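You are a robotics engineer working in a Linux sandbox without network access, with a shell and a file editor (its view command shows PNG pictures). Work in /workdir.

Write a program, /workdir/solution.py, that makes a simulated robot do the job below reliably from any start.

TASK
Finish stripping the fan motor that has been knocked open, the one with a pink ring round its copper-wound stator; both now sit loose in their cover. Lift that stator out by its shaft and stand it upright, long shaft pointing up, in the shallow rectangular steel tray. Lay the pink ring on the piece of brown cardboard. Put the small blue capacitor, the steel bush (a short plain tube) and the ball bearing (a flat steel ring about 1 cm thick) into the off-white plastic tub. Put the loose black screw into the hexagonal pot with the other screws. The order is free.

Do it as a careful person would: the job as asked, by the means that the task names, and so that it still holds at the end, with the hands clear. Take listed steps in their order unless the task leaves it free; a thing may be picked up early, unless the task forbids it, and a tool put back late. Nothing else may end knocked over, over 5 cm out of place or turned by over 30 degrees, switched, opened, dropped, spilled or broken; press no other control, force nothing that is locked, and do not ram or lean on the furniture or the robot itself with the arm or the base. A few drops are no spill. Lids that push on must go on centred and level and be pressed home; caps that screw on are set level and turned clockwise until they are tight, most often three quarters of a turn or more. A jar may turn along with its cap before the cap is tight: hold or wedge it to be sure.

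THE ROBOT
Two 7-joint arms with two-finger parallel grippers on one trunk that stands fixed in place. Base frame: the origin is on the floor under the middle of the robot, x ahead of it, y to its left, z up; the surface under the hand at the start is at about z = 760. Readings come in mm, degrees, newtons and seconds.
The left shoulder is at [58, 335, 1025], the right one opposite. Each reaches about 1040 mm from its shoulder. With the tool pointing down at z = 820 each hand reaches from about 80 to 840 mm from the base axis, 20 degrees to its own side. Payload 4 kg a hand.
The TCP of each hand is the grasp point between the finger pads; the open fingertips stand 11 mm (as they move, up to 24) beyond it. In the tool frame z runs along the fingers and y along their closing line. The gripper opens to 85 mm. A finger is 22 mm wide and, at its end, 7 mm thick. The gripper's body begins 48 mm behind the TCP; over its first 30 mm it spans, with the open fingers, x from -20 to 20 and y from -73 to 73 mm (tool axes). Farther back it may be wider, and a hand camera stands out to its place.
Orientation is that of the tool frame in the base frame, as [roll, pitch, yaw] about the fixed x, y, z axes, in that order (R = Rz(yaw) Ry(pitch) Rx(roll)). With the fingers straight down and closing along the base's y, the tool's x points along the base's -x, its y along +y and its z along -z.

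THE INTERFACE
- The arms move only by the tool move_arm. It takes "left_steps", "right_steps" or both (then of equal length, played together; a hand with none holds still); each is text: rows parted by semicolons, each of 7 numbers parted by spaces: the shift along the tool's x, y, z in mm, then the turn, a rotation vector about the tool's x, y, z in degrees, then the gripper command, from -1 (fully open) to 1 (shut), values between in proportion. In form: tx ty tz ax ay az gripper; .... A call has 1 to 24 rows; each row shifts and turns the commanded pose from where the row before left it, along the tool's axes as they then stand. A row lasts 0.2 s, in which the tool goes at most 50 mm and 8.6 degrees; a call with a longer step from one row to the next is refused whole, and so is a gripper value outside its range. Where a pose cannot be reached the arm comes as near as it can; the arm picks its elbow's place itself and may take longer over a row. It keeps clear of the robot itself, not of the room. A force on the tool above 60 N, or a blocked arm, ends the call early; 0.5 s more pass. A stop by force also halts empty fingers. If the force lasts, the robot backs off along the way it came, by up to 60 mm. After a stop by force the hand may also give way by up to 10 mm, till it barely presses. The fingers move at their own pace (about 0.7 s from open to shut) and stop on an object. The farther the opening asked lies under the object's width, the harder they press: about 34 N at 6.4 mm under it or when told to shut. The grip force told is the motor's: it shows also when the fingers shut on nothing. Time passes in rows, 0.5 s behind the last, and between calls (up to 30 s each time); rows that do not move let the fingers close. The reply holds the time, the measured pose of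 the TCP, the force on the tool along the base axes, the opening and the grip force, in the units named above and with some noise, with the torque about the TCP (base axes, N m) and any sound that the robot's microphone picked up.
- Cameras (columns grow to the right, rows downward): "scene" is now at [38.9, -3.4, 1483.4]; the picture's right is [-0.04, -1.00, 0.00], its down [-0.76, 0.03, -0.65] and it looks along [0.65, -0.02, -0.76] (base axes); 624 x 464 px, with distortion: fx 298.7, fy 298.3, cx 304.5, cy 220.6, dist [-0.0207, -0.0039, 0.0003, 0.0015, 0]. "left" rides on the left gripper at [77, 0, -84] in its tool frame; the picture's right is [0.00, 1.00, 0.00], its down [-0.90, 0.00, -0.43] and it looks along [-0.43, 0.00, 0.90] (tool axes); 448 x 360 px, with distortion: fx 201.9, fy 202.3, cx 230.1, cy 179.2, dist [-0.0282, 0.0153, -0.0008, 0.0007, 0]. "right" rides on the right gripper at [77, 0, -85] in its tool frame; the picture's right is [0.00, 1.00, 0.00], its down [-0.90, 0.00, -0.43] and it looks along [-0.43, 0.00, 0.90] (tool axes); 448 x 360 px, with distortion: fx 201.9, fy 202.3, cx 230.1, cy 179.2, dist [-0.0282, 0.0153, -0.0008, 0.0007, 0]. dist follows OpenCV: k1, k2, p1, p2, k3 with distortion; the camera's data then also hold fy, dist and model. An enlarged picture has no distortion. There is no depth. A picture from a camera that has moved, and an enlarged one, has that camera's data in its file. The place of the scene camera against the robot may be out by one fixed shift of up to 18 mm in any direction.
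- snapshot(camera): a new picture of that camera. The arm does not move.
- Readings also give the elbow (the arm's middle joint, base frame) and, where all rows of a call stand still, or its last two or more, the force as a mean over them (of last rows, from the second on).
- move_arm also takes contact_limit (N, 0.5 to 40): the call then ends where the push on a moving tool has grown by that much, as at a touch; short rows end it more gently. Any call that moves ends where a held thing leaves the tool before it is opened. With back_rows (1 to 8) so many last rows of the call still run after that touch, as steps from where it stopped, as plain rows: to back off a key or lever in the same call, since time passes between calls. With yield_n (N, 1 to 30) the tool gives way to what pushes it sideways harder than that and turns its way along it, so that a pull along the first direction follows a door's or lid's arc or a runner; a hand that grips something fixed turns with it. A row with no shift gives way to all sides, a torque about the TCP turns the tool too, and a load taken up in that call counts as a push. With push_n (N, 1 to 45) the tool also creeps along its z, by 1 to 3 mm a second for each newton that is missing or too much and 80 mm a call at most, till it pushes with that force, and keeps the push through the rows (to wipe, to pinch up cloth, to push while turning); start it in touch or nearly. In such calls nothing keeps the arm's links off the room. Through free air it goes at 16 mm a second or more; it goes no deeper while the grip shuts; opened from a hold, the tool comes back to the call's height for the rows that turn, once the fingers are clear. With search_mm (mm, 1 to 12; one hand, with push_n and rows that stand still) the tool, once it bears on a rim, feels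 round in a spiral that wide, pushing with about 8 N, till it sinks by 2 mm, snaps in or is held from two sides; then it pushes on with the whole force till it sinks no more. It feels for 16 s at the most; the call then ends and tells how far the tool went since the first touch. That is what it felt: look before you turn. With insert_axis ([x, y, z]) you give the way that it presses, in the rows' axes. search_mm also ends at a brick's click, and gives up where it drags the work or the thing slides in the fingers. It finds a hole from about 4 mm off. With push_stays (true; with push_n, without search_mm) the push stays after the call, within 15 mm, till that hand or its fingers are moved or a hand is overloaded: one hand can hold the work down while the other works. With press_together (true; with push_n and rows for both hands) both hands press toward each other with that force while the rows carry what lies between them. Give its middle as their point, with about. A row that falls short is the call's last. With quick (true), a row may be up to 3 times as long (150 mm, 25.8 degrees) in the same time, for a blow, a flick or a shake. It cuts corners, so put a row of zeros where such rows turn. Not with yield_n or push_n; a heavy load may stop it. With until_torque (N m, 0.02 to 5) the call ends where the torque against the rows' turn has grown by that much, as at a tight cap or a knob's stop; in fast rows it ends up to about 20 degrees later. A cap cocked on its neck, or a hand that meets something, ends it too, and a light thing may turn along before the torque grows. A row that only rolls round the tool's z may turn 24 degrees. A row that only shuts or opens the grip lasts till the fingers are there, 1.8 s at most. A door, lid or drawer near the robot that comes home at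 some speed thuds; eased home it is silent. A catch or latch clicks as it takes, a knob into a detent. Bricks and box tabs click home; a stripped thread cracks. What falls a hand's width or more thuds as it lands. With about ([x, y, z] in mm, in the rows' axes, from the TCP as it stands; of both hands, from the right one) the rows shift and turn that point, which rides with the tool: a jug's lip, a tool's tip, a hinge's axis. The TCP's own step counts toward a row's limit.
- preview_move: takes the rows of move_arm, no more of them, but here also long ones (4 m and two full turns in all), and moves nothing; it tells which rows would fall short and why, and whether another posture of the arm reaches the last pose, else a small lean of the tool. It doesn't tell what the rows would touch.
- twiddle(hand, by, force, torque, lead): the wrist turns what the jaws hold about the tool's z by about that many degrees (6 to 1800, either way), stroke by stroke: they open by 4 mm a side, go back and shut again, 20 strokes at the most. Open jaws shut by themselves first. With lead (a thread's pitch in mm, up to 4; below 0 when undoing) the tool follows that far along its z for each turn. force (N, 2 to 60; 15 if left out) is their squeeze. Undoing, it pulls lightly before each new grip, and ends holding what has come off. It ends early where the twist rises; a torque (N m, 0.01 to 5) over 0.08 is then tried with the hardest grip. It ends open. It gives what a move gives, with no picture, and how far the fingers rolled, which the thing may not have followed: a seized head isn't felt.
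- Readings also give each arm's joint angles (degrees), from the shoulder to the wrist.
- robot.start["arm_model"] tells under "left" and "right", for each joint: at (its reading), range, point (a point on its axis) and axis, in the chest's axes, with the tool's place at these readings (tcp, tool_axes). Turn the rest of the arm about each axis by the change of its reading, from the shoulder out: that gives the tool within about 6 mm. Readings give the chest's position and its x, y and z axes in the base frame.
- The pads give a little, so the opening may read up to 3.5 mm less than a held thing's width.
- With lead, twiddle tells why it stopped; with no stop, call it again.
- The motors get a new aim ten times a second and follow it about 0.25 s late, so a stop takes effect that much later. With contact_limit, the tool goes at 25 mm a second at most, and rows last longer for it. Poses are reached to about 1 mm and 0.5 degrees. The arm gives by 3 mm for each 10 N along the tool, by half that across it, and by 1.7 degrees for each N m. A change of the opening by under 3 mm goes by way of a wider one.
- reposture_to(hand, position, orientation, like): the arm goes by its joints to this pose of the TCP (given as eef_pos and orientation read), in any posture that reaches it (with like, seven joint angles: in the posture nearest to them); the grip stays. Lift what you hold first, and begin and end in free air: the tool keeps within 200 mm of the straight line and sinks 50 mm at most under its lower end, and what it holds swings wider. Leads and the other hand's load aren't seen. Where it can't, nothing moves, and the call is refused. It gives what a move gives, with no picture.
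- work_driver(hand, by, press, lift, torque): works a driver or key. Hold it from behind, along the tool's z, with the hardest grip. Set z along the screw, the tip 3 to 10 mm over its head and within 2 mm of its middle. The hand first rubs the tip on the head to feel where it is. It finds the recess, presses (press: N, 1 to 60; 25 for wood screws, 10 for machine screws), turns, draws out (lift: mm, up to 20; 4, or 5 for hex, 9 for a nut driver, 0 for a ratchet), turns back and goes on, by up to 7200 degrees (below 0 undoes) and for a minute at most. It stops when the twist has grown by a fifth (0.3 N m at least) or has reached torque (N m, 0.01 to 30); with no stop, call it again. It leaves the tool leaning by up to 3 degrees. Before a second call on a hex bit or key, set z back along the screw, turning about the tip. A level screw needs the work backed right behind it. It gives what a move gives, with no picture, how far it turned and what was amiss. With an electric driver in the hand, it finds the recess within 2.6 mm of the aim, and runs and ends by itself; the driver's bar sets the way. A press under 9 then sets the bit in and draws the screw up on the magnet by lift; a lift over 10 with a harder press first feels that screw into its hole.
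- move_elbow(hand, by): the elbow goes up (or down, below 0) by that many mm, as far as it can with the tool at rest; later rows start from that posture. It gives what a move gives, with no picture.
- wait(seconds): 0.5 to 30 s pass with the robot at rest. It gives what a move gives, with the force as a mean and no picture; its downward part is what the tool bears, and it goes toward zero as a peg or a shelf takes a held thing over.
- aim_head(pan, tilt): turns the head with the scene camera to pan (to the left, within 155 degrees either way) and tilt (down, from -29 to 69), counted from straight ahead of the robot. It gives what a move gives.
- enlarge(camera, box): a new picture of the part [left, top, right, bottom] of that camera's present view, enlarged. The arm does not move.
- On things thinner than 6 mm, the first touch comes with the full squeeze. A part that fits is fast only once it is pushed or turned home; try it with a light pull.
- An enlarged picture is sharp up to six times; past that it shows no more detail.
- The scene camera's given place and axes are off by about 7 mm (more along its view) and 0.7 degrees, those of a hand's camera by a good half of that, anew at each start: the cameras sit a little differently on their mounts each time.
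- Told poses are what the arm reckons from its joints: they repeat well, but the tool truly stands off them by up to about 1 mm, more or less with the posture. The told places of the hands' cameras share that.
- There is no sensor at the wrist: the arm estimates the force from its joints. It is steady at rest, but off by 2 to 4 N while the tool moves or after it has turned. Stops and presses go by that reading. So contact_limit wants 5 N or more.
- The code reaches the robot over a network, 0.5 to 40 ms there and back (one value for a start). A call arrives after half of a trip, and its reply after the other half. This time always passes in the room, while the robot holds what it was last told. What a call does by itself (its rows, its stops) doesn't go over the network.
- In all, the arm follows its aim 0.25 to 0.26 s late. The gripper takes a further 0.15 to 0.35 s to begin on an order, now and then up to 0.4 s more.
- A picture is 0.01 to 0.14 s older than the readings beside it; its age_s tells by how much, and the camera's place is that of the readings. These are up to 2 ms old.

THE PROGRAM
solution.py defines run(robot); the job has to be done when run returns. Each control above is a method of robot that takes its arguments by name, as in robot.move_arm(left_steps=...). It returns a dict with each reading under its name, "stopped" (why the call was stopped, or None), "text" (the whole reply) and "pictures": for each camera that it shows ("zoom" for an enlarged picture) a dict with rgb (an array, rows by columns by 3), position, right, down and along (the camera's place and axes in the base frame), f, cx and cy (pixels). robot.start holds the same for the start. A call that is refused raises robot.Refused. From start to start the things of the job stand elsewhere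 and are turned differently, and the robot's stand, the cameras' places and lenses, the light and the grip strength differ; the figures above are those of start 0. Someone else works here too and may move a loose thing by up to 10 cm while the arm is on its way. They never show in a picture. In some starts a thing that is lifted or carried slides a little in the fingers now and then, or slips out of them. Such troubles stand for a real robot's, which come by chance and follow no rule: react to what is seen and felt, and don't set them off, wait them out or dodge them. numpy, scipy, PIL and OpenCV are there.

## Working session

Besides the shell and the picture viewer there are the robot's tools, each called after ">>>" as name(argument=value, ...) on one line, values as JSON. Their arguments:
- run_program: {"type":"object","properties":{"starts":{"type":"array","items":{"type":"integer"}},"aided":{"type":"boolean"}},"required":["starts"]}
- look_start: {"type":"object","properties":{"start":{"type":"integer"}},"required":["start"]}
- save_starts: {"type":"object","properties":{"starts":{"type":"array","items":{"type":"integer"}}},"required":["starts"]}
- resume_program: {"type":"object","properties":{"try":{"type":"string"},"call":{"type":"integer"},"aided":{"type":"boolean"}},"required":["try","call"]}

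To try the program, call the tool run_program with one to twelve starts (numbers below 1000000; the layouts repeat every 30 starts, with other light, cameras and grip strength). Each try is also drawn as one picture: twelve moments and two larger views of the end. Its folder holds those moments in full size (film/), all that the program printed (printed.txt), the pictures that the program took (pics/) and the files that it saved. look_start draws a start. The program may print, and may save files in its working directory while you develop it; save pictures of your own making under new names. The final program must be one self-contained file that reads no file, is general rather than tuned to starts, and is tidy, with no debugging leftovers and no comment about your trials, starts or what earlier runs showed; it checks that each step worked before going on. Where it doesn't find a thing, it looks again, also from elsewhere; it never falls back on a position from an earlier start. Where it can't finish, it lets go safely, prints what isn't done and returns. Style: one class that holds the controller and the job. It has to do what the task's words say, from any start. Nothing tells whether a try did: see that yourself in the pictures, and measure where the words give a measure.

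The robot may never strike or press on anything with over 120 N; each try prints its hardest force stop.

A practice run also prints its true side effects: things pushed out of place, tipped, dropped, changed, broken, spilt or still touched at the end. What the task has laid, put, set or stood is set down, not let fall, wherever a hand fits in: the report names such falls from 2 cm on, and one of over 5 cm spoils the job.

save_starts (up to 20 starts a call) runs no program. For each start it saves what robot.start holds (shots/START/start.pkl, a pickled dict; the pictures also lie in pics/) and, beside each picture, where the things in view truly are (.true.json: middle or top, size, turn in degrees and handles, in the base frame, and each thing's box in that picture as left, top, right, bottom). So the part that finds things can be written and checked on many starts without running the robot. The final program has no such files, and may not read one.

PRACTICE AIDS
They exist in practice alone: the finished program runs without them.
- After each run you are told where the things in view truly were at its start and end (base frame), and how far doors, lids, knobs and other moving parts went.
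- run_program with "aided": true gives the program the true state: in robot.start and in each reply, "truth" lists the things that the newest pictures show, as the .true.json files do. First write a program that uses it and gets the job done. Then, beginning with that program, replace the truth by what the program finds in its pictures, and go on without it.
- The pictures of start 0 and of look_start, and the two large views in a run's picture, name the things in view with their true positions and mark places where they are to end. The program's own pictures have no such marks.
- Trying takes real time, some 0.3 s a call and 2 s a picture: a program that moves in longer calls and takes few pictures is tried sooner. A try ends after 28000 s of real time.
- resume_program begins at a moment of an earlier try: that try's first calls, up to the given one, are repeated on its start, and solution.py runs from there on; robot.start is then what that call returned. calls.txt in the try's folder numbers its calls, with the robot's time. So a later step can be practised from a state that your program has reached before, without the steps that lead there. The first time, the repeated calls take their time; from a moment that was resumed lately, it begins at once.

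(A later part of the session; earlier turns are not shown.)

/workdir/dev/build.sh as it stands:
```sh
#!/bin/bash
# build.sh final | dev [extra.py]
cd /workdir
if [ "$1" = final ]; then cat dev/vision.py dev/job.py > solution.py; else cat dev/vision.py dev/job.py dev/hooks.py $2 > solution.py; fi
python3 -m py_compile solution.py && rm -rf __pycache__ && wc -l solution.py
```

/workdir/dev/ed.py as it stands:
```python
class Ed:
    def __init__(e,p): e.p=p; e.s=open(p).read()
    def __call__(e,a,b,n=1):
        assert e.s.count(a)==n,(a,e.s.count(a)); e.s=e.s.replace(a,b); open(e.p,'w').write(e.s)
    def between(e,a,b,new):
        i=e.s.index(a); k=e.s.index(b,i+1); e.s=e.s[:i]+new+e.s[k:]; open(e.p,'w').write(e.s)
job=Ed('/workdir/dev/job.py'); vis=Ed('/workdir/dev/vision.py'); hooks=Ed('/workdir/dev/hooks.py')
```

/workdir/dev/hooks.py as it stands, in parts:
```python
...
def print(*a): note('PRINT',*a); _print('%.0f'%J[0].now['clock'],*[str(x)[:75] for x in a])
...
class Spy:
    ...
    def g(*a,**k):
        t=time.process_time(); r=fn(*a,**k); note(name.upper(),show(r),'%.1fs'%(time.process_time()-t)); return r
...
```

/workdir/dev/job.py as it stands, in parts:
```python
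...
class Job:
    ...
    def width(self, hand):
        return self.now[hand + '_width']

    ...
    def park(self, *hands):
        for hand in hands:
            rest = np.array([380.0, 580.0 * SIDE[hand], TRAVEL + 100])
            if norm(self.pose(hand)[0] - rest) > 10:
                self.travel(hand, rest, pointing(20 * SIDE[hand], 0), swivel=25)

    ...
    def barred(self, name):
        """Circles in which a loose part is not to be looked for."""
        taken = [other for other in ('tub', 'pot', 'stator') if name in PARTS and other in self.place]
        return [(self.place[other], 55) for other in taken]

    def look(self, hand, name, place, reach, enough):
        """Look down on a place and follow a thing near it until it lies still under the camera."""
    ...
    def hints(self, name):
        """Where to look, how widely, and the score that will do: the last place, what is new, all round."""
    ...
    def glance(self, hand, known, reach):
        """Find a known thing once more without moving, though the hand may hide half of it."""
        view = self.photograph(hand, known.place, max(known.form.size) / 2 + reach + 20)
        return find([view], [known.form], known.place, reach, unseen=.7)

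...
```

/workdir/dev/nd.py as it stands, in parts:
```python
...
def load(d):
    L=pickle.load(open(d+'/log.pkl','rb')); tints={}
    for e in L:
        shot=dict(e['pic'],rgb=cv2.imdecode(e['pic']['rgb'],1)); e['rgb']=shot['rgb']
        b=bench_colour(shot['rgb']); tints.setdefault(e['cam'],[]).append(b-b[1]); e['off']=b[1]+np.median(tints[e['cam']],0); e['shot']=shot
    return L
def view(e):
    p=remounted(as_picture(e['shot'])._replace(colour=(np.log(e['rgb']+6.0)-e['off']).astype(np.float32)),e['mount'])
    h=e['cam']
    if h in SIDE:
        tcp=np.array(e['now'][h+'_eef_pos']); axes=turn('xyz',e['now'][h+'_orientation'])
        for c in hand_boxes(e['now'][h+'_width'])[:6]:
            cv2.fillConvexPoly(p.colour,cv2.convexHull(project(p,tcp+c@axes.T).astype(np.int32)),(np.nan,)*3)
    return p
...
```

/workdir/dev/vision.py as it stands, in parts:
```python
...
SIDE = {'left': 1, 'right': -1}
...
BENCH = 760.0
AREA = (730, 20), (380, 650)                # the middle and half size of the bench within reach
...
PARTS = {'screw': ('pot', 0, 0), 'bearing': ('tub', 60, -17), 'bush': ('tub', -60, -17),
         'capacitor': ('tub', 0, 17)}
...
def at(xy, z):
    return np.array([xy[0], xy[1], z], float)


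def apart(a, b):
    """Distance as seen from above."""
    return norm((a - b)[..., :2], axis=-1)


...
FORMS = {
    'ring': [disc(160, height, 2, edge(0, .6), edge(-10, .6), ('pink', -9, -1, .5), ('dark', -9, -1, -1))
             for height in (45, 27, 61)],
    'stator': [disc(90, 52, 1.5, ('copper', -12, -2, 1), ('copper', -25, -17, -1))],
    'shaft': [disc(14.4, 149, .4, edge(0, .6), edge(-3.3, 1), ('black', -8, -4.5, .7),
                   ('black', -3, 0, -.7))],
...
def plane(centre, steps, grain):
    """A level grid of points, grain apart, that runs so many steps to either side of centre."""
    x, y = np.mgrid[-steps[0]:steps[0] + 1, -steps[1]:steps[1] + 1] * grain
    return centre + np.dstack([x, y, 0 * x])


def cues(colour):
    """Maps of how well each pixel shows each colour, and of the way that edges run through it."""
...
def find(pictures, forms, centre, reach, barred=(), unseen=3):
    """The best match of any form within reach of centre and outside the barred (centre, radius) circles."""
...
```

```bash
cd /workdir; cat > dev/st_scores.py <<'E'
exec(open('/workdir/dev/nd.py').read())
S={};G={}
for d in sorted(sum([glob.glob('runs/'+a) for a in sys.argv[1:]],[])):
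    try: L=pickle.load(open(d+'/log.pkl','rb'))
    except Exception: continue
    for i,e in enumerate(L):
        for k,s,pl,yaw,c,reach in e['finds']:
            t=e['truth'].get('stator' if k=='shaft' else k)
            if t is None: continue
            if 'look' in e['label'] and apart(pl,at(c,0))<15 and apart(pl,t['c'])<12: S.setdefault(k,[]).append((round(float(s),2),d[5:8]+'_'+d[14:]+':%d'%i))
            if e['cam']=='scene' and i==5: G.setdefault(k,[]).append((round(float(s),2),round(float(apart(pl,t['c']))),d[5:8]+'_'+d[14:]))
for k,v in S.items(): print(k,len(v),sorted(v)[:4],'med',sorted(v)[len(v)//2][0])
for k,v in G.items(): print('scene',k,len(v),'low',sorted(v)[:2],'wrong',[x for x in v if x[1]>35])
E
python3 dev/st_scores.py '01[2369]_*' '02[03]_*'
```

```text
ring 265 [(0.61, '020_39:66'), (0.63, '013_10:6'), (0.64, '013_10:58'), (0.66, '013_10:61')] med 0.85
pot 92 [(0.67, '013_3:15'), (0.68, '016_18:20'), (0.68, '020_39:14'), (0.68, '020_42:14')] med 0.71
screw 52 [(0.53, '016_16:30'), (0.53, '016_16:34'), (0.53, '016_16:42'), (0.54, '016_16:26')] med 0.7
tub 281 [(0.74, '020_35:25'), (0.74, '020_46:30'), (0.74, '020_46:37'), (0.74, '020_46:42')] med 0.81
bearing 58 [(0.58, '012_7:26'), (0.59, '012_7:22'), (0.61, '020_37:21'), (0.61, '020_39:26')] med 0.73
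bush 57 [(0.39, '016_15:76'), (0.42, '016_15:83'), (0.43, '016_15:32'), (0.43, '016_15:43')] med 0.74
capacitor 50 [(0.75, '020_30:38'), (0.77, '020_30:33'), (0.79, '013_10:37'), (0.8, '012_0:33')] med 0.86
tray 139 [(0.65, '016_15:116'), (0.65, '016_15:126'), (0.65, '016_15:131'), (0.66, '016_15:121')] med 0.82
stator 136 [(0.74, '013_17:57'), (0.74, '013_3:40'), (0.74, '013_3:56'), (0.74, '016_15:112')] med 0.8
shaft 134 [(-0.11, '016_15:132'), (-0.11, '016_19:53'), (-0.1, '016_15:112'), (-0.1, '016_15:117')] med 0.81
cardboard 144 [(0.69, '019_47:74'), (0.69, '020_38:56'), (0.7, '012_7:58'), (0.7, '013_10:65')] med 0.88
scene ring 40 low [(0.58, 10, '020_42'), (0.59, 11, '020_39')] wrong []
```

```bash
cd /workdir; grep -n "AREA\|'left', 'right'\|PARTS" dev/vision.py dev/job.py | cut -c1-160; cat > tmp/e.py <<'E'
exec(open('dev/ed.py').read())
vis("""    level = np.exp(colour[..., 0]) * (.3 + cues(colour)['pink'])
""","""    level = np.exp(colour[..., 0]) * (1 + cues(colour)['pink'])      # glare may turn the pink to white
""")
vis("""AREA = (730, 20), (380, 650)                # the middle and half size of the bench within reach
""","""AREA = (730, 20), (380, 650)                # the middle and half size of the bench within reach
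SECTOR = {hand: ((730, 20 + 200 * side), (380, 450)) for hand, side in SIDE.items()}    # of each hand
""")
vis("""         'capacitor': ('tub', 0, 17)}
""","""         'capacitor': ('tub', 0, 17)}
HAND = {'tub': 'left', 'pot': 'right', 'tray': 'left', 'cardboard': 'left',
        'screw': 'right', 'bearing': 'left', 'bush': 'left', 'capacitor': 'left'}
""")
job("def hints(self, name):","def hints(self, hand, name):")
job("found = find(views, FORMS[name], *AREA, self.barred(name))","found = find(views, FORMS[name], *SECTOR[hand], self.barred(name))")
job("plane(at(AREA[0], BENCH) - [110, 0, 0], (1, 3), 170)","plane(at(SECTOR[hand][0], BENCH) - [110, 0, 0], (1, 2), 170)")
job("""        for place, reach, enough in self.hints(name):
            found = SIDE[hand] * place[1] > -250 and self.look(hand, name, place, reach, enough)
""","""        for place, reach, enough in self.hints(hand, name):
            found = self.look(hand, name, place, reach, enough)
""")
job("""        for name in ('tub', 'pot', 'tray', 'cardboard', *PARTS):
            self.place[name] = find(self.overview, FORMS[name], *AREA, self.barred(name)).place
""","""        for name, hand in HAND.items():
            self.place[name] = find(self.overview, FORMS[name], *SECTOR[hand], self.barred(name)).place
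""")
job("find(self.overview, FORMS['ring'][:1], *AREA).place","find(self.overview, FORMS['ring'][:1], *SECTOR['left']).place")
job("""        vessel = PARTS[name][0]
        hand, idle = ('left', 'right') if vessel == 'tub' else ('right', 'left')
        self.park(idle)
""","""        vessel, hand = PARTS[name][0], HAND[name]
        self.park('right' if hand == 'left' else 'left')
""")
job("""        found = self.glance(hand, known, slack + 10)
""",'''        """Make sure that a thing is still there, however dark the hand's shadow makes it."""
        form = known.form._replace(marks=[mark for mark in known.form.marks if mark[3] > 0])
        found = self.glance(hand, known._replace(form=form), slack + 10)
''')
job("""            if any(self.width(hand) < 2 for hand in self.load):
                stopped = 'the load has left the fingers'
""","""            for hand, (name, _) in self.load.items():
                if self.width(hand) < 2:
                    stopped = f'the {name} has left the fingers'
""")
E
python3 tmp/e.py; awk 'length>110 {print FILENAME":"FNR": "length": "$0}' dev/vision.py dev/job.py
cat > tmp/d.py <<'E'
exec(open('/workdir/dev/nd.py').read())
S={}; r=np.random.default_rng(0)
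for d in sorted(glob.glob('runs/019_*')+glob.glob('runs/020_*')):
    L=load(d)
    for i,e in enumerate(L):
        if 'confirm' in e['label'] and 'pick' not in e['label'] and e['finds']:
            k,s,pl,yaw,c,reach=e['finds'][0]; v=view(e); form=FORMS[k][0]._replace(z=pl[2]); pos=form._replace(marks=[m for m in form.marks if m[3]>0])
            f=find([v],[pos],c,reach,unseen=.7); a=r.uniform(0,6.3); c2=c+25*np.array([np.cos(a),np.sin(a),0]); g=find([v],[pos],c2,reach,unseen=.7)
            S.setdefault(k,[]).append((s,apart(pl,c),f.score,apart(f.place,c),g.score>.2 and apart(g.place,c2)<8))
np.set_printoptions(precision=2)
for k,v in S.items(): v=np.array(v); print(k,len(v),v.min(0),v.max(0),v[:,4].sum())
for d in sorted(glob.glob('runs/01[2369]_*')+glob.glob('runs/020_*')):
    for l in open(d+'/trace.txt'):
        if 'FIND' in l and 'get_bearings' in l and 'err' in l:
            e=np.array(l.split('err')[1].strip(' []\n').split(),float)
            if norm(e)>30: print(d,l.strip()[:120])
E
python3 tmp/d.py
```

```text
dev/vision.py:30:AREA = (730, 20), (380, 650)                # the middle and half size of the bench within reach
dev/vision.py:45:PARTS = {'screw': ('pot', 0, 0), 'bearing': ('tub', 60, -17), 'bush': ('tub', -60, -17),
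dev/job.py:165:        corners = at(AREA[0], BENCH) + at(AREA[1], 0) * list(product((-1.05, 1.05), (-1.05, 1.05), [0]))
dev/job.py:189:        taken = [other for other in ('tub', 'pot', 'stator') if name in PARTS and other in self.place]
dev/job.py:215:            found = find(views, FORMS[name], *AREA, self.barred(name))
dev/job.py:218:        grid = plane(at(AREA[0], BENCH) - [110, 0, 0], (1, 3), 170).reshape(-1, 3)
dev/job.py:396:        vessel, skew, tilt = PARTS[name]
dev/job.py:421:        vessel = PARTS[name][0]
dev/job.py:422:        hand, idle = ('left', 'right') if vessel == 'tub' else ('right', 'left')
dev/job.py:593:        rough = self.place['ring'] = find(self.overview, FORMS['ring'][:1], *AREA).place
dev/job.py:602:        for name in ('tub', 'pot', 'tray', 'cardboard', *PARTS):
dev/job.py:603:            self.place[name] = find(self.overview, FORMS[name], *AREA, self.barred(name)).place
dev/job.py:624:        done = {f'{name} into the {PARTS[name][0]}': self.persist(self.stow, name) for name in PARTS}
pot 18 [0.55 0.   0.57 0.   0.  ] [0.61 1.51 0.63 1.53 0.  ] 0.0
tub 51 [0.47 0.24 0.49 0.15 0.  ] [0.71 2.24 0.72 2.35 1.  ] 1.0
shaft 25 [0.76 0.64 0.76 0.64 0.  ] [0.86 2.34 0.87 2.34 0.  ] 0.0
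ring 22 [0.62 0.47 0.62 0.48 0.  ] [0.68 2.21 0.68 2.23 0.  ] 0.0
runs/012_start7 62.8 FIND tray get_bearings #14 score 0.80 [803.8 385.8 784. ] yaw 40 (213, 143) off 373.1 err [-40.2 -16.2]
runs/013_start1 63.2 FIND tray get_bearings #14 score 0.76 [788.5 406.  784. ] yaw 103 (213, 143) off 390.4 err [-45.5 -28. ]
runs/013_start10 60.2 FIND tray get_bearings #13 score 0.72 [802.1 355.9 784. ] yaw 15 (213, 143) off 343.5 err [-41.9 -16.1]
runs/013_start11 59.5 FIND tray get_bearings #13 score 0.73 [806.5 392.6 784. ] yaw 62 (213, 143) off 380.4 err [-47.5 -27.4]
runs/013_start13 61.8 FIND tray get_bearings #14 score 0.76 [865.2 316.7 784. ] yaw 109 (213, 143) off 326.1 err [-47.8 -24.3]
runs/013_start2 55.2 FIND tray get_bearings #14 score 0.67 [803.  422.6 784. ] yaw 158 (213, 143) off 409.2 err [-45.  -20.4]
runs/013_start3 17.0 FIND ring get_bearings #5 score 0.82 [421.9  40.7 805. ] yaw -3 (160, 160) off 308.8 err [-28.1  10.7]
runs/013_start5 60.4 FIND tray get_bearings #13 score 0.62 [789.6 307.4 784. ] yaw 91 (213, 143) off 293.6 err [-33.4  -2.6]
runs/013_start6 61.5 FIND tray get_bearings #13 score 0.73 [787.3 413.5 784. ] yaw 78 (213, 143) off 397.7 err [-37.7 -18.5]
runs/013_start9 55.0 FIND tray get_bearings #13 score 0.75 [771.4 274.4 784. ] yaw 3 (213, 143) off 257.8 err [-32.6  -5.6]
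runs/016_start14 63.1 FIND tray get_bearings #14 score 0.80 [837.4 402.5 784. ] yaw 21 (213, 143) off 397.3 err [-50.6 -19.5]
runs/016_start15 62.1 FIND tray get_bearings #14 score 0.74 [842.9 458.3 784. ] yaw 127 (213, 143) off 452.7 err [-39.1 -13.7]
runs/016_start18 63.2 FIND tray get_bearings #14 score 0.75 [822.2 391.  784. ] yaw 95 (213, 143) off 382.3 err [-45.8 -16. ]
runs/019_start15 62.1 FIND tray get_bearings #14 score 0.74 [843.2 458.1 784. ] yaw 127 (213, 143) off 452.5 err [-38.8 -13.9]
runs/019_start40 61.2 FIND tray get_bearings #14 score 0.76 [803.3 347.5 784. ] yaw 14 (213, 143) off 335.6 err [-40.7 -24.5]
runs/019_start43 60.6 FIND tray get_bearings #14 score 0.75 [864.6 315.9 784. ] yaw 109 (213, 143) off 325.1 err [-48.4 -25.1]
runs/020_start34 61.2 FIND tray get_bearings #14 score 0.71 [859.8 373.  784. ] yaw 23 (213, 143) off 376.1 err [-31.2 -17. ]
runs/020_start35 62.6 FIND tray get_bearings #14 score 0.77 [784.8 301.3 784. ] yaw 91 (213, 143) off 286.6 err [-38.2  -8.7]
runs/020_start36 61.7 FIND tray get_bearings #14 score 0.67 [799.1 416.2 784. ] yaw 77 (213, 143) off 402.2 err [-25.9 -15.8]
runs/020_start41 61.7 FIND tray get_bearings #14 score 0.76 [814.8 400.1 784. ] yaw 61 (213, 143) off 389.5 err [-39.2 -19.9]
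runs/020_start46 61.6 FIND tray get_bearings #13 score 0.75 [808.4 406.1 784. ] yaw 135 (213, 143) off 394.0 err [-49.6 -20.9]
runs/020_start48 61.8 FIND tray get_bearings #13 score 0.67 [838.8 392.6 784. ] yaw 94 (213, 143) off 388.1 err [-29.2 -14.4]
```

```bash
cd /workdir; dev/build.sh dev
```

```text
1121 solution.py
```

>>> run_program(starts=[50,51,52,53,54,55,56,57,58,59], aided=true)

```text
start 50: the program ran to its end; ended at 389 s after 224 calls; force stops 0; side effects: none; picture: runs/024_start50/film.png
truly, at the start (base frame, mm): burnt fan stator middle [450.0, -70.0, 837.0], turned -90.0 degrees; parts tray top [792.0, 391.0, 764.0], turned 19.0 degrees; old fan rotor ring middle [450.0, -70.0, 792.0], turned -90.0 degrees; cardboard piece middle [873.0, 41.0, 762.0], turned 117.0 degrees; old capacitor middle [518.0, 204.0, 770.0], turned -6.0 degrees; plastic tub middle [423.0, 305.0, 803.0], turned 177.0 degrees; steel bush middle [422.0, 116.0, 770.0], turned -138.0 degrees; ball bearing middle [540.0, 156.0, 765.0], turned -8.0 degrees; thick cover screw middle [469.0, -388.0, 765.0], turned -110.0 degrees; hexagonal pot middle [607.0, -65.0, 780.0], turned -84.0 degrees; slot insulating paper middle [600.0, 312.0, 760.0], its own corners [[555.0, 327.0, 760.0], [595.0, 264.0, 760.0], [646.0, 297.0, 760.0], [605.0, 360.0, 760.0]], 100% lying open; leather wallet middle [572.0, 412.0, 774.0], turned -104.0 degrees; rewound fan bottom cover middle [450.0, -70.0, 778.0], turned -90.0 degrees; rewound fan stator middle [490.0, 570.0, 837.0], turned -90.0 degrees; long screwdriver middle [502.0, -212.0, 773.0], turned 41.0 degrees; burnt fan bottom cover middle [490.0, 570.0, 778.0], turned -70.0 degrees
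truly, at the end (base frame, mm): burnt fan stator middle [792.0, 386.0, 836.0], turned -25.0 degrees; parts tray top [792.0, 391.0, 764.0], turned 19.0 degrees; old fan rotor ring middle [872.0, 40.0, 777.0], turned -72.0 degrees; cardboard piece middle [873.0, 41.0, 762.0], turned 117.0 degrees; old capacitor middle [446.0, 304.0, 780.0], turned -10.0 degrees; plastic tub middle [424.0, 305.0, 803.0], turned 178.0 degrees; steel bush middle [417.0, 328.0, 779.0], turned -174.0 degrees; ball bearing middle [416.0, 294.0, 769.0], turned 87.0 degrees; hexagonal pot middle [607.0, -65.0, 780.0], turned -84.0 degrees; bunch of burnt copper wire middle [546.0, -491.0, 879.0], turned 180.0 degrees; bunch of burnt copper wire middle [546.0, -453.0, 879.0], turned 90.0 degrees; bunch of burnt copper wire middle [584.0, -491.0, 879.0], turned -90.0 degrees; winder crank middle [563.0, -474.0, 867.0], turned to 0.0 degrees (shut 0.0, open 360.0); bunch of burnt copper wire middle [584.0, -453.0, 879.0], turned 0.0 degrees; rewound fan stator middle [490.0, 570.0, 837.0], turned -90.0 degrees; winding wire spool middle [486.0, -641.0, 787.0], turned -90.0 degrees
truly, parts that move: long-nose pliers handle turns from 0 (shut) to 24 (open) degrees: 24 at the start, 24 to 24 on the way, 24 at the end; winder crank turns from 0 (shut) to 360 (open) degrees: 0 at the start, 0 to 0 on the way, 0 at the end; combination pliers handle turns from 0 (shut) to 32 (open) degrees: 0 at the start, 0 to 0 on the way, 0 at the end
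389 Done.
real 498

start 51: the program ran to its end; ended at 396 s after 228 calls; force stops 0; side effects: none; picture: runs/024_start51/film.png
truly, at the start (base frame, mm): burnt fan stator middle [450.0, 30.0, 837.0], turned -90.0 degrees; parts tray top [763.0, 396.0, 764.0], turned 72.0 degrees; old fan rotor ring middle [450.0, 30.0, 792.0], turned -90.0 degrees; cardboard piece middle [887.0, 121.0, 762.0], turned -167.0 degrees; old capacitor middle [445.0, 341.0, 770.0], turned 174.0 degrees; plastic tub middle [414.0, 437.0, 803.0], turned -174.0 degrees; steel bush middle [577.0, 265.0, 770.0], turned 0.0 degrees; ball bearing middle [473.0, 199.0, 765.0], turned -177.0 degrees; thick cover screw middle [469.0, -288.0, 765.0], turned -110.0 degrees; hexagonal pot middle [607.0, 35.0, 780.0], turned -84.0 degrees; rewound fan bottom cover middle [450.0, 30.0, 778.0], turned -90.0 degrees; long screwdriver middle [502.0, -112.0, 773.0], turned 41.0 degrees; leather wallet middle [572.0, 512.0, 774.0], turned -104.0 degrees; long-nose pliers handle middle [493.0, -182.0, 764.0], turned to 24.0 degrees (shut 0.0, open 24.0); slot insulating paper middle [600.0, 412.0, 760.0], its own corners [[555.0, 427.0, 760.0], [595.0, 364.0, 760.0], [646.0, 397.0, 760.0], [605.0, 460.0, 760.0]], 100% lying open; long-nose pliers middle [529.0, -188.0, 764.0], turned 68.0 degrees
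truly, at the end (base frame, mm): burnt fan stator middle [762.0, 394.0, 836.0], turned -32.0 degrees; parts tray top [763.0, 396.0, 764.0], turned 72.0 degrees; old fan rotor ring middle [889.0, 116.0, 777.0], turned -80.0 degrees; cardboard piece middle [887.0, 121.0, 762.0], turned -167.0 degrees; old capacitor middle [430.0, 440.0, 774.0], turned -159.0 degrees; plastic tub middle [411.0, 431.0, 803.0], turned -173.0 degrees; steel bush middle [403.0, 460.0, 779.0], turned 20.0 degrees; ball bearing middle [406.0, 406.0, 769.0], turned -84.0 degrees; hexagonal pot middle [607.0, 35.0, 780.0], turned -84.0 degrees; winding wire spool middle [486.0, -541.0, 787.0], turned -90.0 degrees; bunch of burnt copper wire middle [546.0, -391.0, 879.0], turned 180.0 degrees; rewound fan stator middle [490.0, 670.0, 837.0], turned -90.0 degrees; steel pin middle [422.0, -511.0, 762.0], turned 60.0 degrees; burnt fan bottom cover middle [490.0, 670.0, 778.0], turned -70.0 degrees; bunch of burnt copper wire middle [584.0, -391.0, 879.0], turned -90.0 degrees; bunch of burnt copper wire middle [546.0, -353.0, 879.0], turned 90.0 degrees
truly, parts that move: long-nose pliers handle turns from 0 (shut) to 24 (open) degrees: 24 at the start, 24 to 24 on the way, 24 at the end; winder crank turns from 0 (shut) to 360 (open) degrees: 0 at the start, 0 to 0 on the way, 0 at the end; combination pliers handle turns from 0 (shut) to 32 (open) degrees: 0 at the start, 0 to 0 on the way, 0 at the end
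396 Done.
real 548

start 52: the program ran to its end; ended at 458 s after 256 calls; force stops 0; side effects: none; picture: runs/024_start52/film.png
truly, at the start (base frame, mm): burnt fan stator middle [450.0, -20.0, 837.0], turned -90.0 degrees; parts tray top [878.0, 414.0, 764.0], turned 8.0 degrees; old fan rotor ring middle [450.0, -20.0, 792.0], turned -90.0 degrees; cardboard piece middle [863.0, 55.0, 762.0], turned -87.0 degrees; old capacitor middle [755.0, 94.0, 770.0], turned 169.0 degrees; plastic tub middle [426.0, 300.0, 803.0], turned -131.0 degrees; steel bush middle [448.0, 178.0, 770.0], turned 139.0 degrees; ball bearing middle [517.0, 141.0, 765.0], turned -169.0 degrees; thick cover screw middle [469.0, -338.0, 765.0], turned -110.0 degrees; hexagonal pot middle [607.0, -15.0, 780.0], turned -84.0 degrees; rewound fan bottom cover middle [450.0, -20.0, 778.0], turned -90.0 degrees; thin screwdriver middle [629.0, 74.0, 766.0], turned 37.0 degrees; slot insulating paper middle [600.0, 362.0, 760.0], its own corners [[555.0, 377.0, 760.0], [595.0, 314.0, 760.0], [646.0, 347.0, 760.0], [605.0, 410.0, 760.0]], 100% lying open; long screwdriver middle [502.0, -162.0, 773.0], turned 41.0 degrees; leather wallet middle [572.0, 462.0, 774.0], turned -104.0 degrees
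truly, at the end (base frame, mm): burnt fan stator middle [880.0, 411.0, 836.0], turned -22.0 degrees; parts tray top [878.0, 414.0, 764.0], turned 8.0 degrees; old fan rotor ring middle [866.0, 50.0, 777.0], turned -80.0 degrees; cardboard piece middle [863.0, 55.0, 762.0], turned -87.0 degrees; old capacitor middle [445.0, 306.0, 774.0], turned 177.0 degrees; plastic tub middle [425.0, 300.0, 803.0], turned -131.0 degrees; steel bush middle [427.0, 329.0, 779.0], turned -3.0 degrees; ball bearing middle [413.0, 283.0, 769.0], turned -58.0 degrees; hexagonal pot middle [607.0, -15.0, 780.0], turned -84.0 degrees; bunch of burnt copper wire middle [546.0, -441.0, 879.0], turned 180.0 degrees; rewound fan stator middle [490.0, 620.0, 837.0], turned -90.0 degrees; bunch of burnt copper wire middle [546.0, -403.0, 879.0], turned 90.0 degrees; winding wire spool middle [486.0, -591.0, 787.0], turned -90.0 degrees; bunch of burnt copper wire middle [584.0, -441.0, 879.0], turned -90.0 degrees; winder crank middle [563.0, -424.0, 867.0], turned to 0.0 degrees (shut 0.0, open 360.0); steel pin middle [422.0, -561.0, 762.0], turned 60.0 degrees
truly, parts that move: winder crank turns from 0 (shut) to 360 (open) degrees: 0 at the start, 0 to 0 on the way, 0 at the end; long-nose pliers handle turns from 0 (shut) to 24 (open) degrees: 24 at the start, 24 to 24 on the way, 24 at the end; combination pliers handle turns from 0 (shut) to 32 (open) degrees: 0 at the start, 0 to 0 on the way, 0 at the end
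137 the bearing has left the fingers
198 the bush has left the fingers
458 Done.
real 617

start 53: the program ran to its end; ended at 415 s after 244 calls; force stops 0; side effects: none; picture: runs/024_start53/film.png
truly, at the start (base frame, mm): burnt fan stator middle [500.0, -20.0, 837.0], turned -90.0 degrees; parts tray top [868.0, 410.0, 764.0], turned -53.0 degrees; old fan rotor ring middle [500.0, -20.0, 792.0], turned -90.0 degrees; cardboard piece middle [934.0, 103.0, 762.0], turned -45.0 degrees; old capacitor middle [627.0, 223.0, 770.0], turned -64.0 degrees; plastic tub middle [467.0, 288.0, 803.0], turned 176.0 degrees; steel bush middle [483.0, 118.0, 770.0], turned 115.0 degrees; ball bearing middle [485.0, 185.0, 765.0], turned 151.0 degrees; thick cover screw middle [519.0, -338.0, 765.0], turned -110.0 degrees; hexagonal pot middle [657.0, -15.0, 780.0], turned -84.0 degrees; rewound fan bottom cover middle [500.0, -20.0, 778.0], turned -90.0 degrees; long screwdriver middle [552.0, -162.0, 773.0], turned 41.0 degrees; long-nose pliers handle middle [543.0, -232.0, 764.0], turned to 24.0 degrees (shut 0.0, open 24.0); claw hammer middle [526.0, -287.0, 784.0], turned -162.0 degrees; short screwdriver middle [675.0, -102.0, 770.0], turned 52.0 degrees; long-nose pliers middle [579.0, -238.0, 764.0], turned 68.0 degrees
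truly, at the end (base frame, mm): burnt fan stator middle [867.0, 410.0, 836.0], turned -25.0 degrees; parts tray top [868.0, 410.0, 764.0], turned -53.0 degrees; old fan rotor ring middle [927.0, 104.0, 777.0], turned -73.0 degrees; cardboard piece middle [934.0, 103.0, 762.0], turned -45.0 degrees; old capacitor middle [489.0, 287.0, 781.0], turned 7.0 degrees; plastic tub middle [469.0, 288.0, 803.0], turned 176.0 degrees; steel bush middle [462.0, 308.0, 780.0], turned 164.0 degrees; ball bearing middle [462.0, 279.0, 769.0], turned -106.0 degrees; hexagonal pot middle [657.0, -15.0, 780.0], turned -84.0 degrees; bunch of burnt copper wire middle [596.0, -441.0, 879.0], turned 180.0 degrees; rewound fan stator middle [540.0, 620.0, 837.0], turned -90.0 degrees; winding wire spool middle [536.0, -591.0, 787.0], turned -90.0 degrees; steel pin middle [472.0, -561.0, 762.0], turned 60.0 degrees; bunch of burnt copper wire middle [596.0, -403.0, 879.0], turned 90.0 degrees; winding wire middle [469.0, -508.0, 761.0]; steel pin middle [498.0, -535.0, 762.0], turned 40.0 degrees
truly, parts that move: long-nose pliers handle turns from 0 (shut) to 24 (open) degrees: 24 at the start, 24 to 24 on the way, 24 at the end; combination pliers handle turns from 0 (shut) to 32 (open) degrees: 0 at the start, 0 to 0 on the way, 0 at the end; winder crank turns from 0 (shut) to 360 (open) degrees: 0 at the start, 0 to 0 on the way, 0 at the end
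165 the bush has left the fingers
415 Done.
real 616

start 54: the program ran to its end; ended at 481 s after 267 calls; force stops 0; side effects: none; picture: runs/024_start54/film.png
truly, at the start (base frame, mm): burnt fan stator middle [450.0, -70.0, 837.0], turned -90.0 degrees; parts tray top [823.0, 328.0, 764.0], turned 102.0 degrees; old fan rotor ring middle [450.0, -70.0, 792.0], turned -90.0 degrees; cardboard piece middle [881.0, 67.0, 762.0], turned -58.0 degrees; old capacitor middle [650.0, 198.0, 770.0], turned -18.0 degrees; plastic tub middle [440.0, 227.0, 803.0], turned 8.0 degrees; steel bush middle [589.0, 112.0, 770.0], turned -119.0 degrees; ball bearing middle [478.0, 80.0, 765.0], turned -153.0 degrees; thick cover screw middle [469.0, -388.0, 765.0], turned -110.0 degrees; hexagonal pot middle [607.0, -65.0, 780.0], turned -84.0 degrees; rewound fan bottom cover middle [450.0, -70.0, 778.0], turned -90.0 degrees; long screwdriver middle [502.0, -212.0, 773.0], turned 41.0 degrees; long-nose pliers handle middle [493.0, -282.0, 764.0], turned to 24.0 degrees (shut 0.0, open 24.0); short screwdriver middle [626.0, -152.0, 770.0], turned 52.0 degrees; claw hammer middle [476.0, -337.0, 784.0], turned -162.0 degrees; long-nose pliers middle [529.0, -288.0, 764.0], turned 68.0 degrees
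truly, at the end (base frame, mm): burnt fan stator middle [821.0, 326.0, 836.0], turned 17.0 degrees; parts tray top [823.0, 328.0, 764.0], turned 102.0 degrees; old fan rotor ring middle [885.0, 63.0, 777.0], turned -63.0 degrees; cardboard piece middle [881.0, 67.0, 762.0], turned -58.0 degrees; old capacitor middle [462.0, 220.0, 782.0], turned -16.0 degrees; plastic tub middle [440.0, 226.0, 803.0], turned 8.0 degrees; steel bush middle [431.0, 248.0, 779.0], turned -175.0 degrees; ball bearing middle [437.0, 216.0, 769.0], turned -63.0 degrees; hexagonal pot middle [607.0, -65.0, 780.0], turned -84.0 degrees; bunch of burnt copper wire middle [546.0, -491.0, 879.0], turned -180.0 degrees; bunch of burnt copper wire middle [546.0, -453.0, 879.0], turned 90.0 degrees; bunch of burnt copper wire middle [584.0, -491.0, 879.0], turned -90.0 degrees; winder crank middle [563.0, -474.0, 867.0], turned to 0.0 degrees (shut 0.0, open 360.0); bunch of burnt copper wire middle [584.0, -453.0, 879.0], turned 0.0 degrees; rewound fan stator middle [490.0, 570.0, 837.0], turned -90.0 degrees; winding wire spool middle [486.0, -641.0, 787.0], turned -90.0 degrees
truly, parts that move: long-nose pliers handle turns from 0 (shut) to 24 (open) degrees: 24 at the start, 24 to 24 on the way, 24 at the end; winder crank turns from 0 (shut) to 360 (open) degrees: 0 at the start, 0 to 0 on the way, 0 at the end; combination pliers handle turns from 0 (shut) to 32 (open) degrees: 0 at the start, 0 to 0 on the way, 0 at the end
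249 the stator has left the fingers
359 the ring has left the fingers
481 Done.
real 647

start 55: the program ran to its end; ended at 396 s after 224 calls; force stops 0; side effects: none; picture: runs/024_start55/film.png
truly, at the start (base frame, mm): burnt fan stator middle [500.0, 30.0, 837.0], turned -90.0 degrees; parts tray top [880.0, 409.0, 764.0], turned -106.0 degrees; old fan rotor ring middle [500.0, 30.0, 792.0], turned -90.0 degrees; cardboard piece middle [889.0, 136.0, 762.0], turned -36.0 degrees; old capacitor middle [576.0, 365.0, 770.0], turned -25.0 degrees; plastic tub middle [484.0, 447.0, 803.0], turned 3.0 degrees; steel bush middle [543.0, 263.0, 770.0], turned -97.0 degrees; ball bearing middle [533.0, 203.0, 765.0], turned -116.0 degrees; thick cover screw middle [519.0, -288.0, 765.0], turned -110.0 degrees; hexagonal pot middle [657.0, 35.0, 780.0], turned -84.0 degrees; rewound fan bottom cover middle [500.0, 30.0, 778.0], turned -90.0 degrees; long screwdriver middle [552.0, -112.0, 773.0], turned 41.0 degrees; long-nose pliers handle middle [543.0, -182.0, 764.0], turned to 24.0 degrees (shut 0.0, open 24.0); long-nose pliers middle [579.0, -188.0, 764.0], turned 68.0 degrees; claw hammer middle [526.0, -237.0, 784.0], turned -162.0 degrees
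truly, at the end (base frame, mm): burnt fan stator middle [883.0, 408.0, 836.0], turned -30.0 degrees; parts tray top [880.0, 409.0, 764.0], turned -106.0 degrees; old fan rotor ring middle [893.0, 135.0, 777.0], turned -80.0 degrees; cardboard piece middle [889.0, 136.0, 762.0], turned -36.0 degrees; old capacitor middle [506.0, 455.0, 778.0], turned 13.0 degrees; plastic tub middle [484.0, 448.0, 803.0], turned 3.0 degrees; steel bush middle [470.0, 465.0, 774.0], turned -136.0 degrees; ball bearing middle [478.0, 429.0, 769.0], turned 8.0 degrees; hexagonal pot middle [657.0, 35.0, 780.0], turned -84.0 degrees; winding wire spool middle [536.0, -541.0, 787.0], turned -90.0 degrees; rewound fan stator middle [540.0, 670.0, 837.0], turned -90.0 degrees; steel pin middle [472.0, -511.0, 762.0], turned 60.0 degrees; bunch of burnt copper wire middle [596.0, -391.0, 879.0], turned 180.0 degrees; burnt fan bottom cover middle [540.0, 670.0, 778.0], turned -70.0 degrees; steel pin middle [498.0, -485.0, 762.0], turned 40.0 degrees; winding wire middle [469.0, -458.0, 761.0]
truly, parts that move: long-nose pliers handle turns from 0 (shut) to 24 (open) degrees: 24 at the start, 24 to 24 on the way, 24 at the end; combination pliers handle turns from 0 (shut) to 32 (open) degrees: 0 at the start, 0 to 0 on the way, 0 at the end; winder crank turns from 0 (shut) to 360 (open) degrees: 0 at the start, 0 to 0 on the way, 0 at the end
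396 Done.
real 530

start 56: the program ran to its end; ended at 382 s after 222 calls; force stops 0; side effects: none; picture: runs/024_start56/film.png
truly, at the start (base frame, mm): burnt fan stator middle [450.0, -20.0, 837.0], turned -90.0 degrees; parts tray top [852.0, 435.0, 764.0], turned -1.0 degrees; old fan rotor ring middle [450.0, -20.0, 792.0], turned -90.0 degrees; cardboard piece middle [894.0, 52.0, 762.0], turned 104.0 degrees; old capacitor middle [668.0, 181.0, 770.0], turned 147.0 degrees; plastic tub middle [414.0, 367.0, 803.0], turned -6.0 degrees; steel bush middle [592.0, 249.0, 770.0], turned -53.0 degrees; ball bearing middle [479.0, 136.0, 765.0], turned -126.0 degrees; thick cover screw middle [469.0, -338.0, 765.0], turned -110.0 degrees; hexagonal pot middle [607.0, -15.0, 780.0], turned -84.0 degrees; rewound fan bottom cover middle [450.0, -20.0, 778.0], turned -90.0 degrees; long screwdriver middle [502.0, -162.0, 773.0], turned 41.0 degrees; leather wallet middle [572.0, 462.0, 774.0], turned -104.0 degrees; slot insulating paper middle [600.0, 362.0, 760.0], its own corners [[555.0, 377.0, 760.0], [595.0, 314.0, 760.0], [646.0, 347.0, 760.0], [605.0, 410.0, 760.0]], 100% lying open; long-nose pliers handle middle [493.0, -232.0, 764.0], turned to 24.0 degrees (shut 0.0, open 24.0); claw hammer middle [476.0, -287.0, 784.0], turned -162.0 degrees
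truly, at the end (base frame, mm): burnt fan stator middle [850.0, 432.0, 836.0], turned -21.0 degrees; parts tray top [852.0, 435.0, 764.0], turned -1.0 degrees; old fan rotor ring middle [896.0, 48.0, 777.0], turned -74.0 degrees; cardboard piece middle [894.0, 52.0, 762.0], turned 104.0 degrees; old capacitor middle [434.0, 362.0, 781.0], turned 178.0 degrees; plastic tub middle [415.0, 367.0, 803.0], turned -6.0 degrees; steel bush middle [405.0, 384.0, 774.0], turned -89.0 degrees; ball bearing middle [412.0, 348.0, 769.0], turned -45.0 degrees; hexagonal pot middle [607.0, -15.0, 780.0], turned -84.0 degrees; bunch of burnt copper wire middle [546.0, -441.0, 879.0], turned 180.0 degrees; rewound fan stator middle [490.0, 620.0, 837.0], turned -90.0 degrees; bunch of burnt copper wire middle [546.0, -403.0, 879.0], turned 90.0 degrees; winding wire spool middle [486.0, -591.0, 787.0], turned -90.0 degrees; bunch of burnt copper wire middle [584.0, -441.0, 879.0], turned -90.0 degrees; winder crank middle [563.0, -424.0, 867.0], turned to 0.0 degrees (shut 0.0, open 360.0); steel pin middle [422.0, -561.0, 762.0], turned 60.0 degrees
truly, parts that move: long-nose pliers handle turns from 0 (shut) to 24 (open) degrees: 24 at the start, 24 to 24 on the way, 24 at the end; winder crank turns from 0 (shut) to 360 (open) degrees: 0 at the start, 0 to 0 on the way, 0 at the end; combination pliers handle turns from 0 (shut) to 32 (open) degrees: 0 at the start, 0 to 0 on the way, 0 at the end
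382 Done.
real 512

start 57: the program ran to its end; ended at 400 s after 237 calls; force stops 0; side effects: none; picture: runs/024_start57/film.png
truly, at the start (base frame, mm): burnt fan stator middle [450.0, -20.0, 837.0], turned -90.0 degrees; parts tray top [851.0, 434.0, 764.0], turned -117.0 degrees; old fan rotor ring middle [450.0, -20.0, 792.0], turned -90.0 degrees; cardboard piece middle [845.0, 106.0, 762.0], turned -157.0 degrees; old capacitor middle [542.0, 195.0, 770.0], turned -12.0 degrees; plastic tub middle [447.0, 294.0, 803.0], turned 154.0 degrees; steel bush middle [455.0, 161.0, 770.0], turned -162.0 degrees; ball bearing middle [604.0, 185.0, 765.0], turned -109.0 degrees; thick cover screw middle [469.0, -338.0, 765.0], turned -110.0 degrees; hexagonal pot middle [607.0, -15.0, 780.0], turned -84.0 degrees; rewound fan bottom cover middle [450.0, -20.0, 778.0], turned -90.0 degrees; long screwdriver middle [502.0, -162.0, 773.0], turned 41.0 degrees; short screwdriver middle [625.0, -102.0, 770.0], turned 52.0 degrees; long-nose pliers handle middle [493.0, -232.0, 764.0], turned to 24.0 degrees (shut 0.0, open 24.0); thin screwdriver middle [629.0, 74.0, 766.0], turned 37.0 degrees; claw hammer middle [476.0, -287.0, 784.0], turned -162.0 degrees
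truly, at the end (base frame, mm): burnt fan stator middle [850.0, 433.0, 836.0], turned -21.0 degrees; parts tray top [851.0, 434.0, 764.0], turned -117.0 degrees; old fan rotor ring middle [849.0, 101.0, 777.0], turned -78.0 degrees; cardboard piece middle [845.0, 106.0, 762.0], turned -157.0 degrees; old capacitor middle [469.0, 297.0, 780.0], turned 22.0 degrees; plastic tub middle [447.0, 294.0, 803.0], turned 154.0 degrees; steel bush middle [440.0, 313.0, 779.0], turned 173.0 degrees; ball bearing middle [442.0, 279.0, 769.0], turned -38.0 degrees; hexagonal pot middle [607.0, -15.0, 780.0], turned -84.0 degrees; bunch of burnt copper wire middle [546.0, -441.0, 879.0], turned 180.0 degrees; bunch of burnt copper wire middle [546.0, -403.0, 879.0], turned 90.0 degrees; rewound fan stator middle [490.0, 620.0, 837.0], turned -90.0 degrees; winding wire spool middle [486.0, -591.0, 787.0], turned -90.0 degrees; bunch of burnt copper wire middle [584.0, -441.0, 879.0], turned -90.0 degrees; winder crank middle [563.0, -424.0, 867.0], turned to 0.0 degrees (shut 0.0, open 360.0); steel pin middle [422.0, -561.0, 762.0], turned 60.0 degrees
truly, parts that move: long-nose pliers handle turns from 0 (shut) to 24 (open) degrees: 24 at the start, 24 to 24 on the way, 24 at the end; winder crank turns from 0 (shut) to 360 (open) degrees: 0 at the start, 0 to 0 on the way, 0 at the end; combination pliers handle turns from 0 (shut) to 32 (open) degrees: 0 at the start, 0 to 0 on the way, 0 at the end
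82 the screw is no longer where it was
400 Done.
real 539

start 58: the program ran to its end; ended at 374 s after 223 calls; force stops 0; side effects: none; picture: runs/024_start58/film.png
truly, at the start (base frame, mm): burnt fan stator middle [450.0, -20.0, 837.0], turned -90.0 degrees; parts tray top [739.0, 386.0, 764.0], turned 94.0 degrees; old fan rotor ring middle [450.0, -20.0, 792.0], turned -90.0 degrees; cardboard piece middle [825.0, 124.0, 762.0], turned 24.0 degrees; old capacitor middle [503.0, 141.0, 770.0], turned 149.0 degrees; plastic tub middle [474.0, 260.0, 803.0], turned -139.0 degrees; steel bush middle [417.0, 134.0, 770.0], turned -104.0 degrees; ball bearing middle [602.0, 242.0, 765.0], turned 97.0 degrees; thick cover screw middle [469.0, -338.0, 765.0], turned -110.0 degrees; hexagonal pot middle [607.0, -15.0, 780.0], turned -84.0 degrees; long screwdriver middle [502.0, -162.0, 773.0], turned 41.0 degrees; rewound fan bottom cover middle [450.0, -20.0, 778.0], turned -90.0 degrees; long-nose pliers handle middle [493.0, -232.0, 764.0], turned to 24.0 degrees (shut 0.0, open 24.0); claw hammer middle [476.0, -287.0, 784.0], turned -162.0 degrees; long-nose pliers middle [529.0, -238.0, 764.0], turned 68.0 degrees; bunch of burnt copper wire middle [546.0, -403.0, 879.0], turned 90.0 degrees
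truly, at the end (base frame, mm): burnt fan stator middle [738.0, 386.0, 836.0], turned -33.0 degrees; parts tray top [739.0, 386.0, 764.0], turned 94.0 degrees; old fan rotor ring middle [790.0, 138.0, 777.0], turned -82.0 degrees; cardboard piece middle [825.0, 124.0, 762.0], turned 24.0 degrees; old capacitor middle [501.0, 261.0, 783.0], turned 165.0 degrees; plastic tub middle [475.0, 260.0, 803.0], turned -140.0 degrees; steel bush middle [470.0, 279.0, 779.0], turned -144.0 degrees; ball bearing middle [457.0, 248.0, 769.0], turned 167.0 degrees; hexagonal pot middle [607.0, -15.0, 780.0], turned -84.0 degrees; bunch of burnt copper wire middle [546.0, -441.0, 879.0], turned 180.0 degrees; bunch of burnt copper wire middle [546.0, -403.0, 879.0], turned 90.0 degrees; rewound fan stator middle [490.0, 620.0, 837.0], turned -90.0 degrees; winding wire spool middle [486.0, -591.0, 787.0], turned -90.0 degrees; bunch of burnt copper wire middle [584.0, -441.0, 879.0], turned -90.0 degrees; winder crank middle [563.0, -424.0, 867.0], turned to 0.0 degrees (shut 0.0, open 360.0); steel pin middle [422.0, -561.0, 762.0], turned 60.0 degrees
truly, parts that move: long-nose pliers handle turns from 0 (shut) to 24 (open) degrees: 24 at the start, 24 to 24 on the way, 24 at the end; winder crank turns from 0 (shut) to 360 (open) degrees: 0 at the start, 0 to 0 on the way, 0 at the end; combination pliers handle turns from 0 (shut) to 32 (open) degrees: 0 at the start, 0 to 0 on the way, 0 at the end
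374 Done.
real 516

start 59: the program ran to its end; ended at 376 s after 224 calls; force stops 0; side effects: none; picture: runs/024_start59/film.png
truly, at the start (base frame, mm): burnt fan stator middle [450.0, -20.0, 837.0], turned -90.0 degrees; parts tray top [795.0, 429.0, 764.0], turned 85.0 degrees; old fan rotor ring middle [450.0, -20.0, 792.0], turned -90.0 degrees; cardboard piece middle [851.0, 103.0, 762.0], turned -17.0 degrees; old capacitor middle [549.0, 211.0, 770.0], turned 160.0 degrees; plastic tub middle [420.0, 423.0, 803.0], turned -92.0 degrees; steel bush middle [412.0, 230.0, 770.0], turned -12.0 degrees; ball bearing middle [645.0, 290.0, 765.0], turned -117.0 degrees; thick cover screw middle [469.0, -338.0, 765.0], turned -110.0 degrees; hexagonal pot middle [607.0, -15.0, 780.0], turned -84.0 degrees; rewound fan bottom cover middle [450.0, -20.0, 778.0], turned -90.0 degrees; long screwdriver middle [502.0, -162.0, 773.0], turned 41.0 degrees; long-nose pliers handle middle [493.0, -232.0, 764.0], turned to 24.0 degrees (shut 0.0, open 24.0); short screwdriver middle [625.0, -102.0, 770.0], turned 52.0 degrees; claw hammer middle [476.0, -287.0, 784.0], turned -162.0 degrees; long-nose pliers middle [529.0, -238.0, 764.0], turned 68.0 degrees
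truly, at the end (base frame, mm): burnt fan stator middle [794.0, 429.0, 836.0], turned -27.0 degrees; parts tray top [795.0, 429.0, 764.0], turned 85.0 degrees; old fan rotor ring middle [856.0, 96.0, 777.0], turned -76.0 degrees; cardboard piece middle [851.0, 103.0, 762.0], turned -17.0 degrees; old capacitor middle [453.0, 414.0, 783.0], turned -163.0 degrees; plastic tub middle [437.0, 407.0, 803.0], turned -84.0 degrees; steel bush middle [424.0, 428.0, 774.0], turned -61.0 degrees; ball bearing middle [436.0, 395.0, 780.0], turned -34.0 degrees; hexagonal pot middle [607.0, -15.0, 780.0], turned -84.0 degrees; bunch of burnt copper wire middle [546.0, -441.0, 879.0], turned 180.0 degrees; bunch of burnt copper wire middle [546.0, -403.0, 879.0], turned 90.0 degrees; rewound fan stator middle [490.0, 620.0, 837.0], turned -90.0 degrees; winding wire spool middle [486.0, -591.0, 787.0], turned -90.0 degrees; bunch of burnt copper wire middle [584.0, -441.0, 879.0], turned -90.0 degrees; winder crank middle [563.0, -424.0, 867.0], turned to 0.0 degrees (shut 0.0, open 360.0); steel pin middle [422.0, -561.0, 762.0], turned 60.0 degrees
truly, parts that move: long-nose pliers handle turns from 0 (shut) to 24 (open) degrees: 24 at the start, 24 to 24 on the way, 24 at the end; winder crank turns from 0 (shut) to 360 (open) degrees: 0 at the start, 0 to 0 on the way, 0 at the end; combination pliers handle turns from 0 (shut) to 32 (open) degrees: 0 at the start, 0 to 0 on the way, 0 at the end
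136 the bearing has left the fingers
376 Done.
real 522
```

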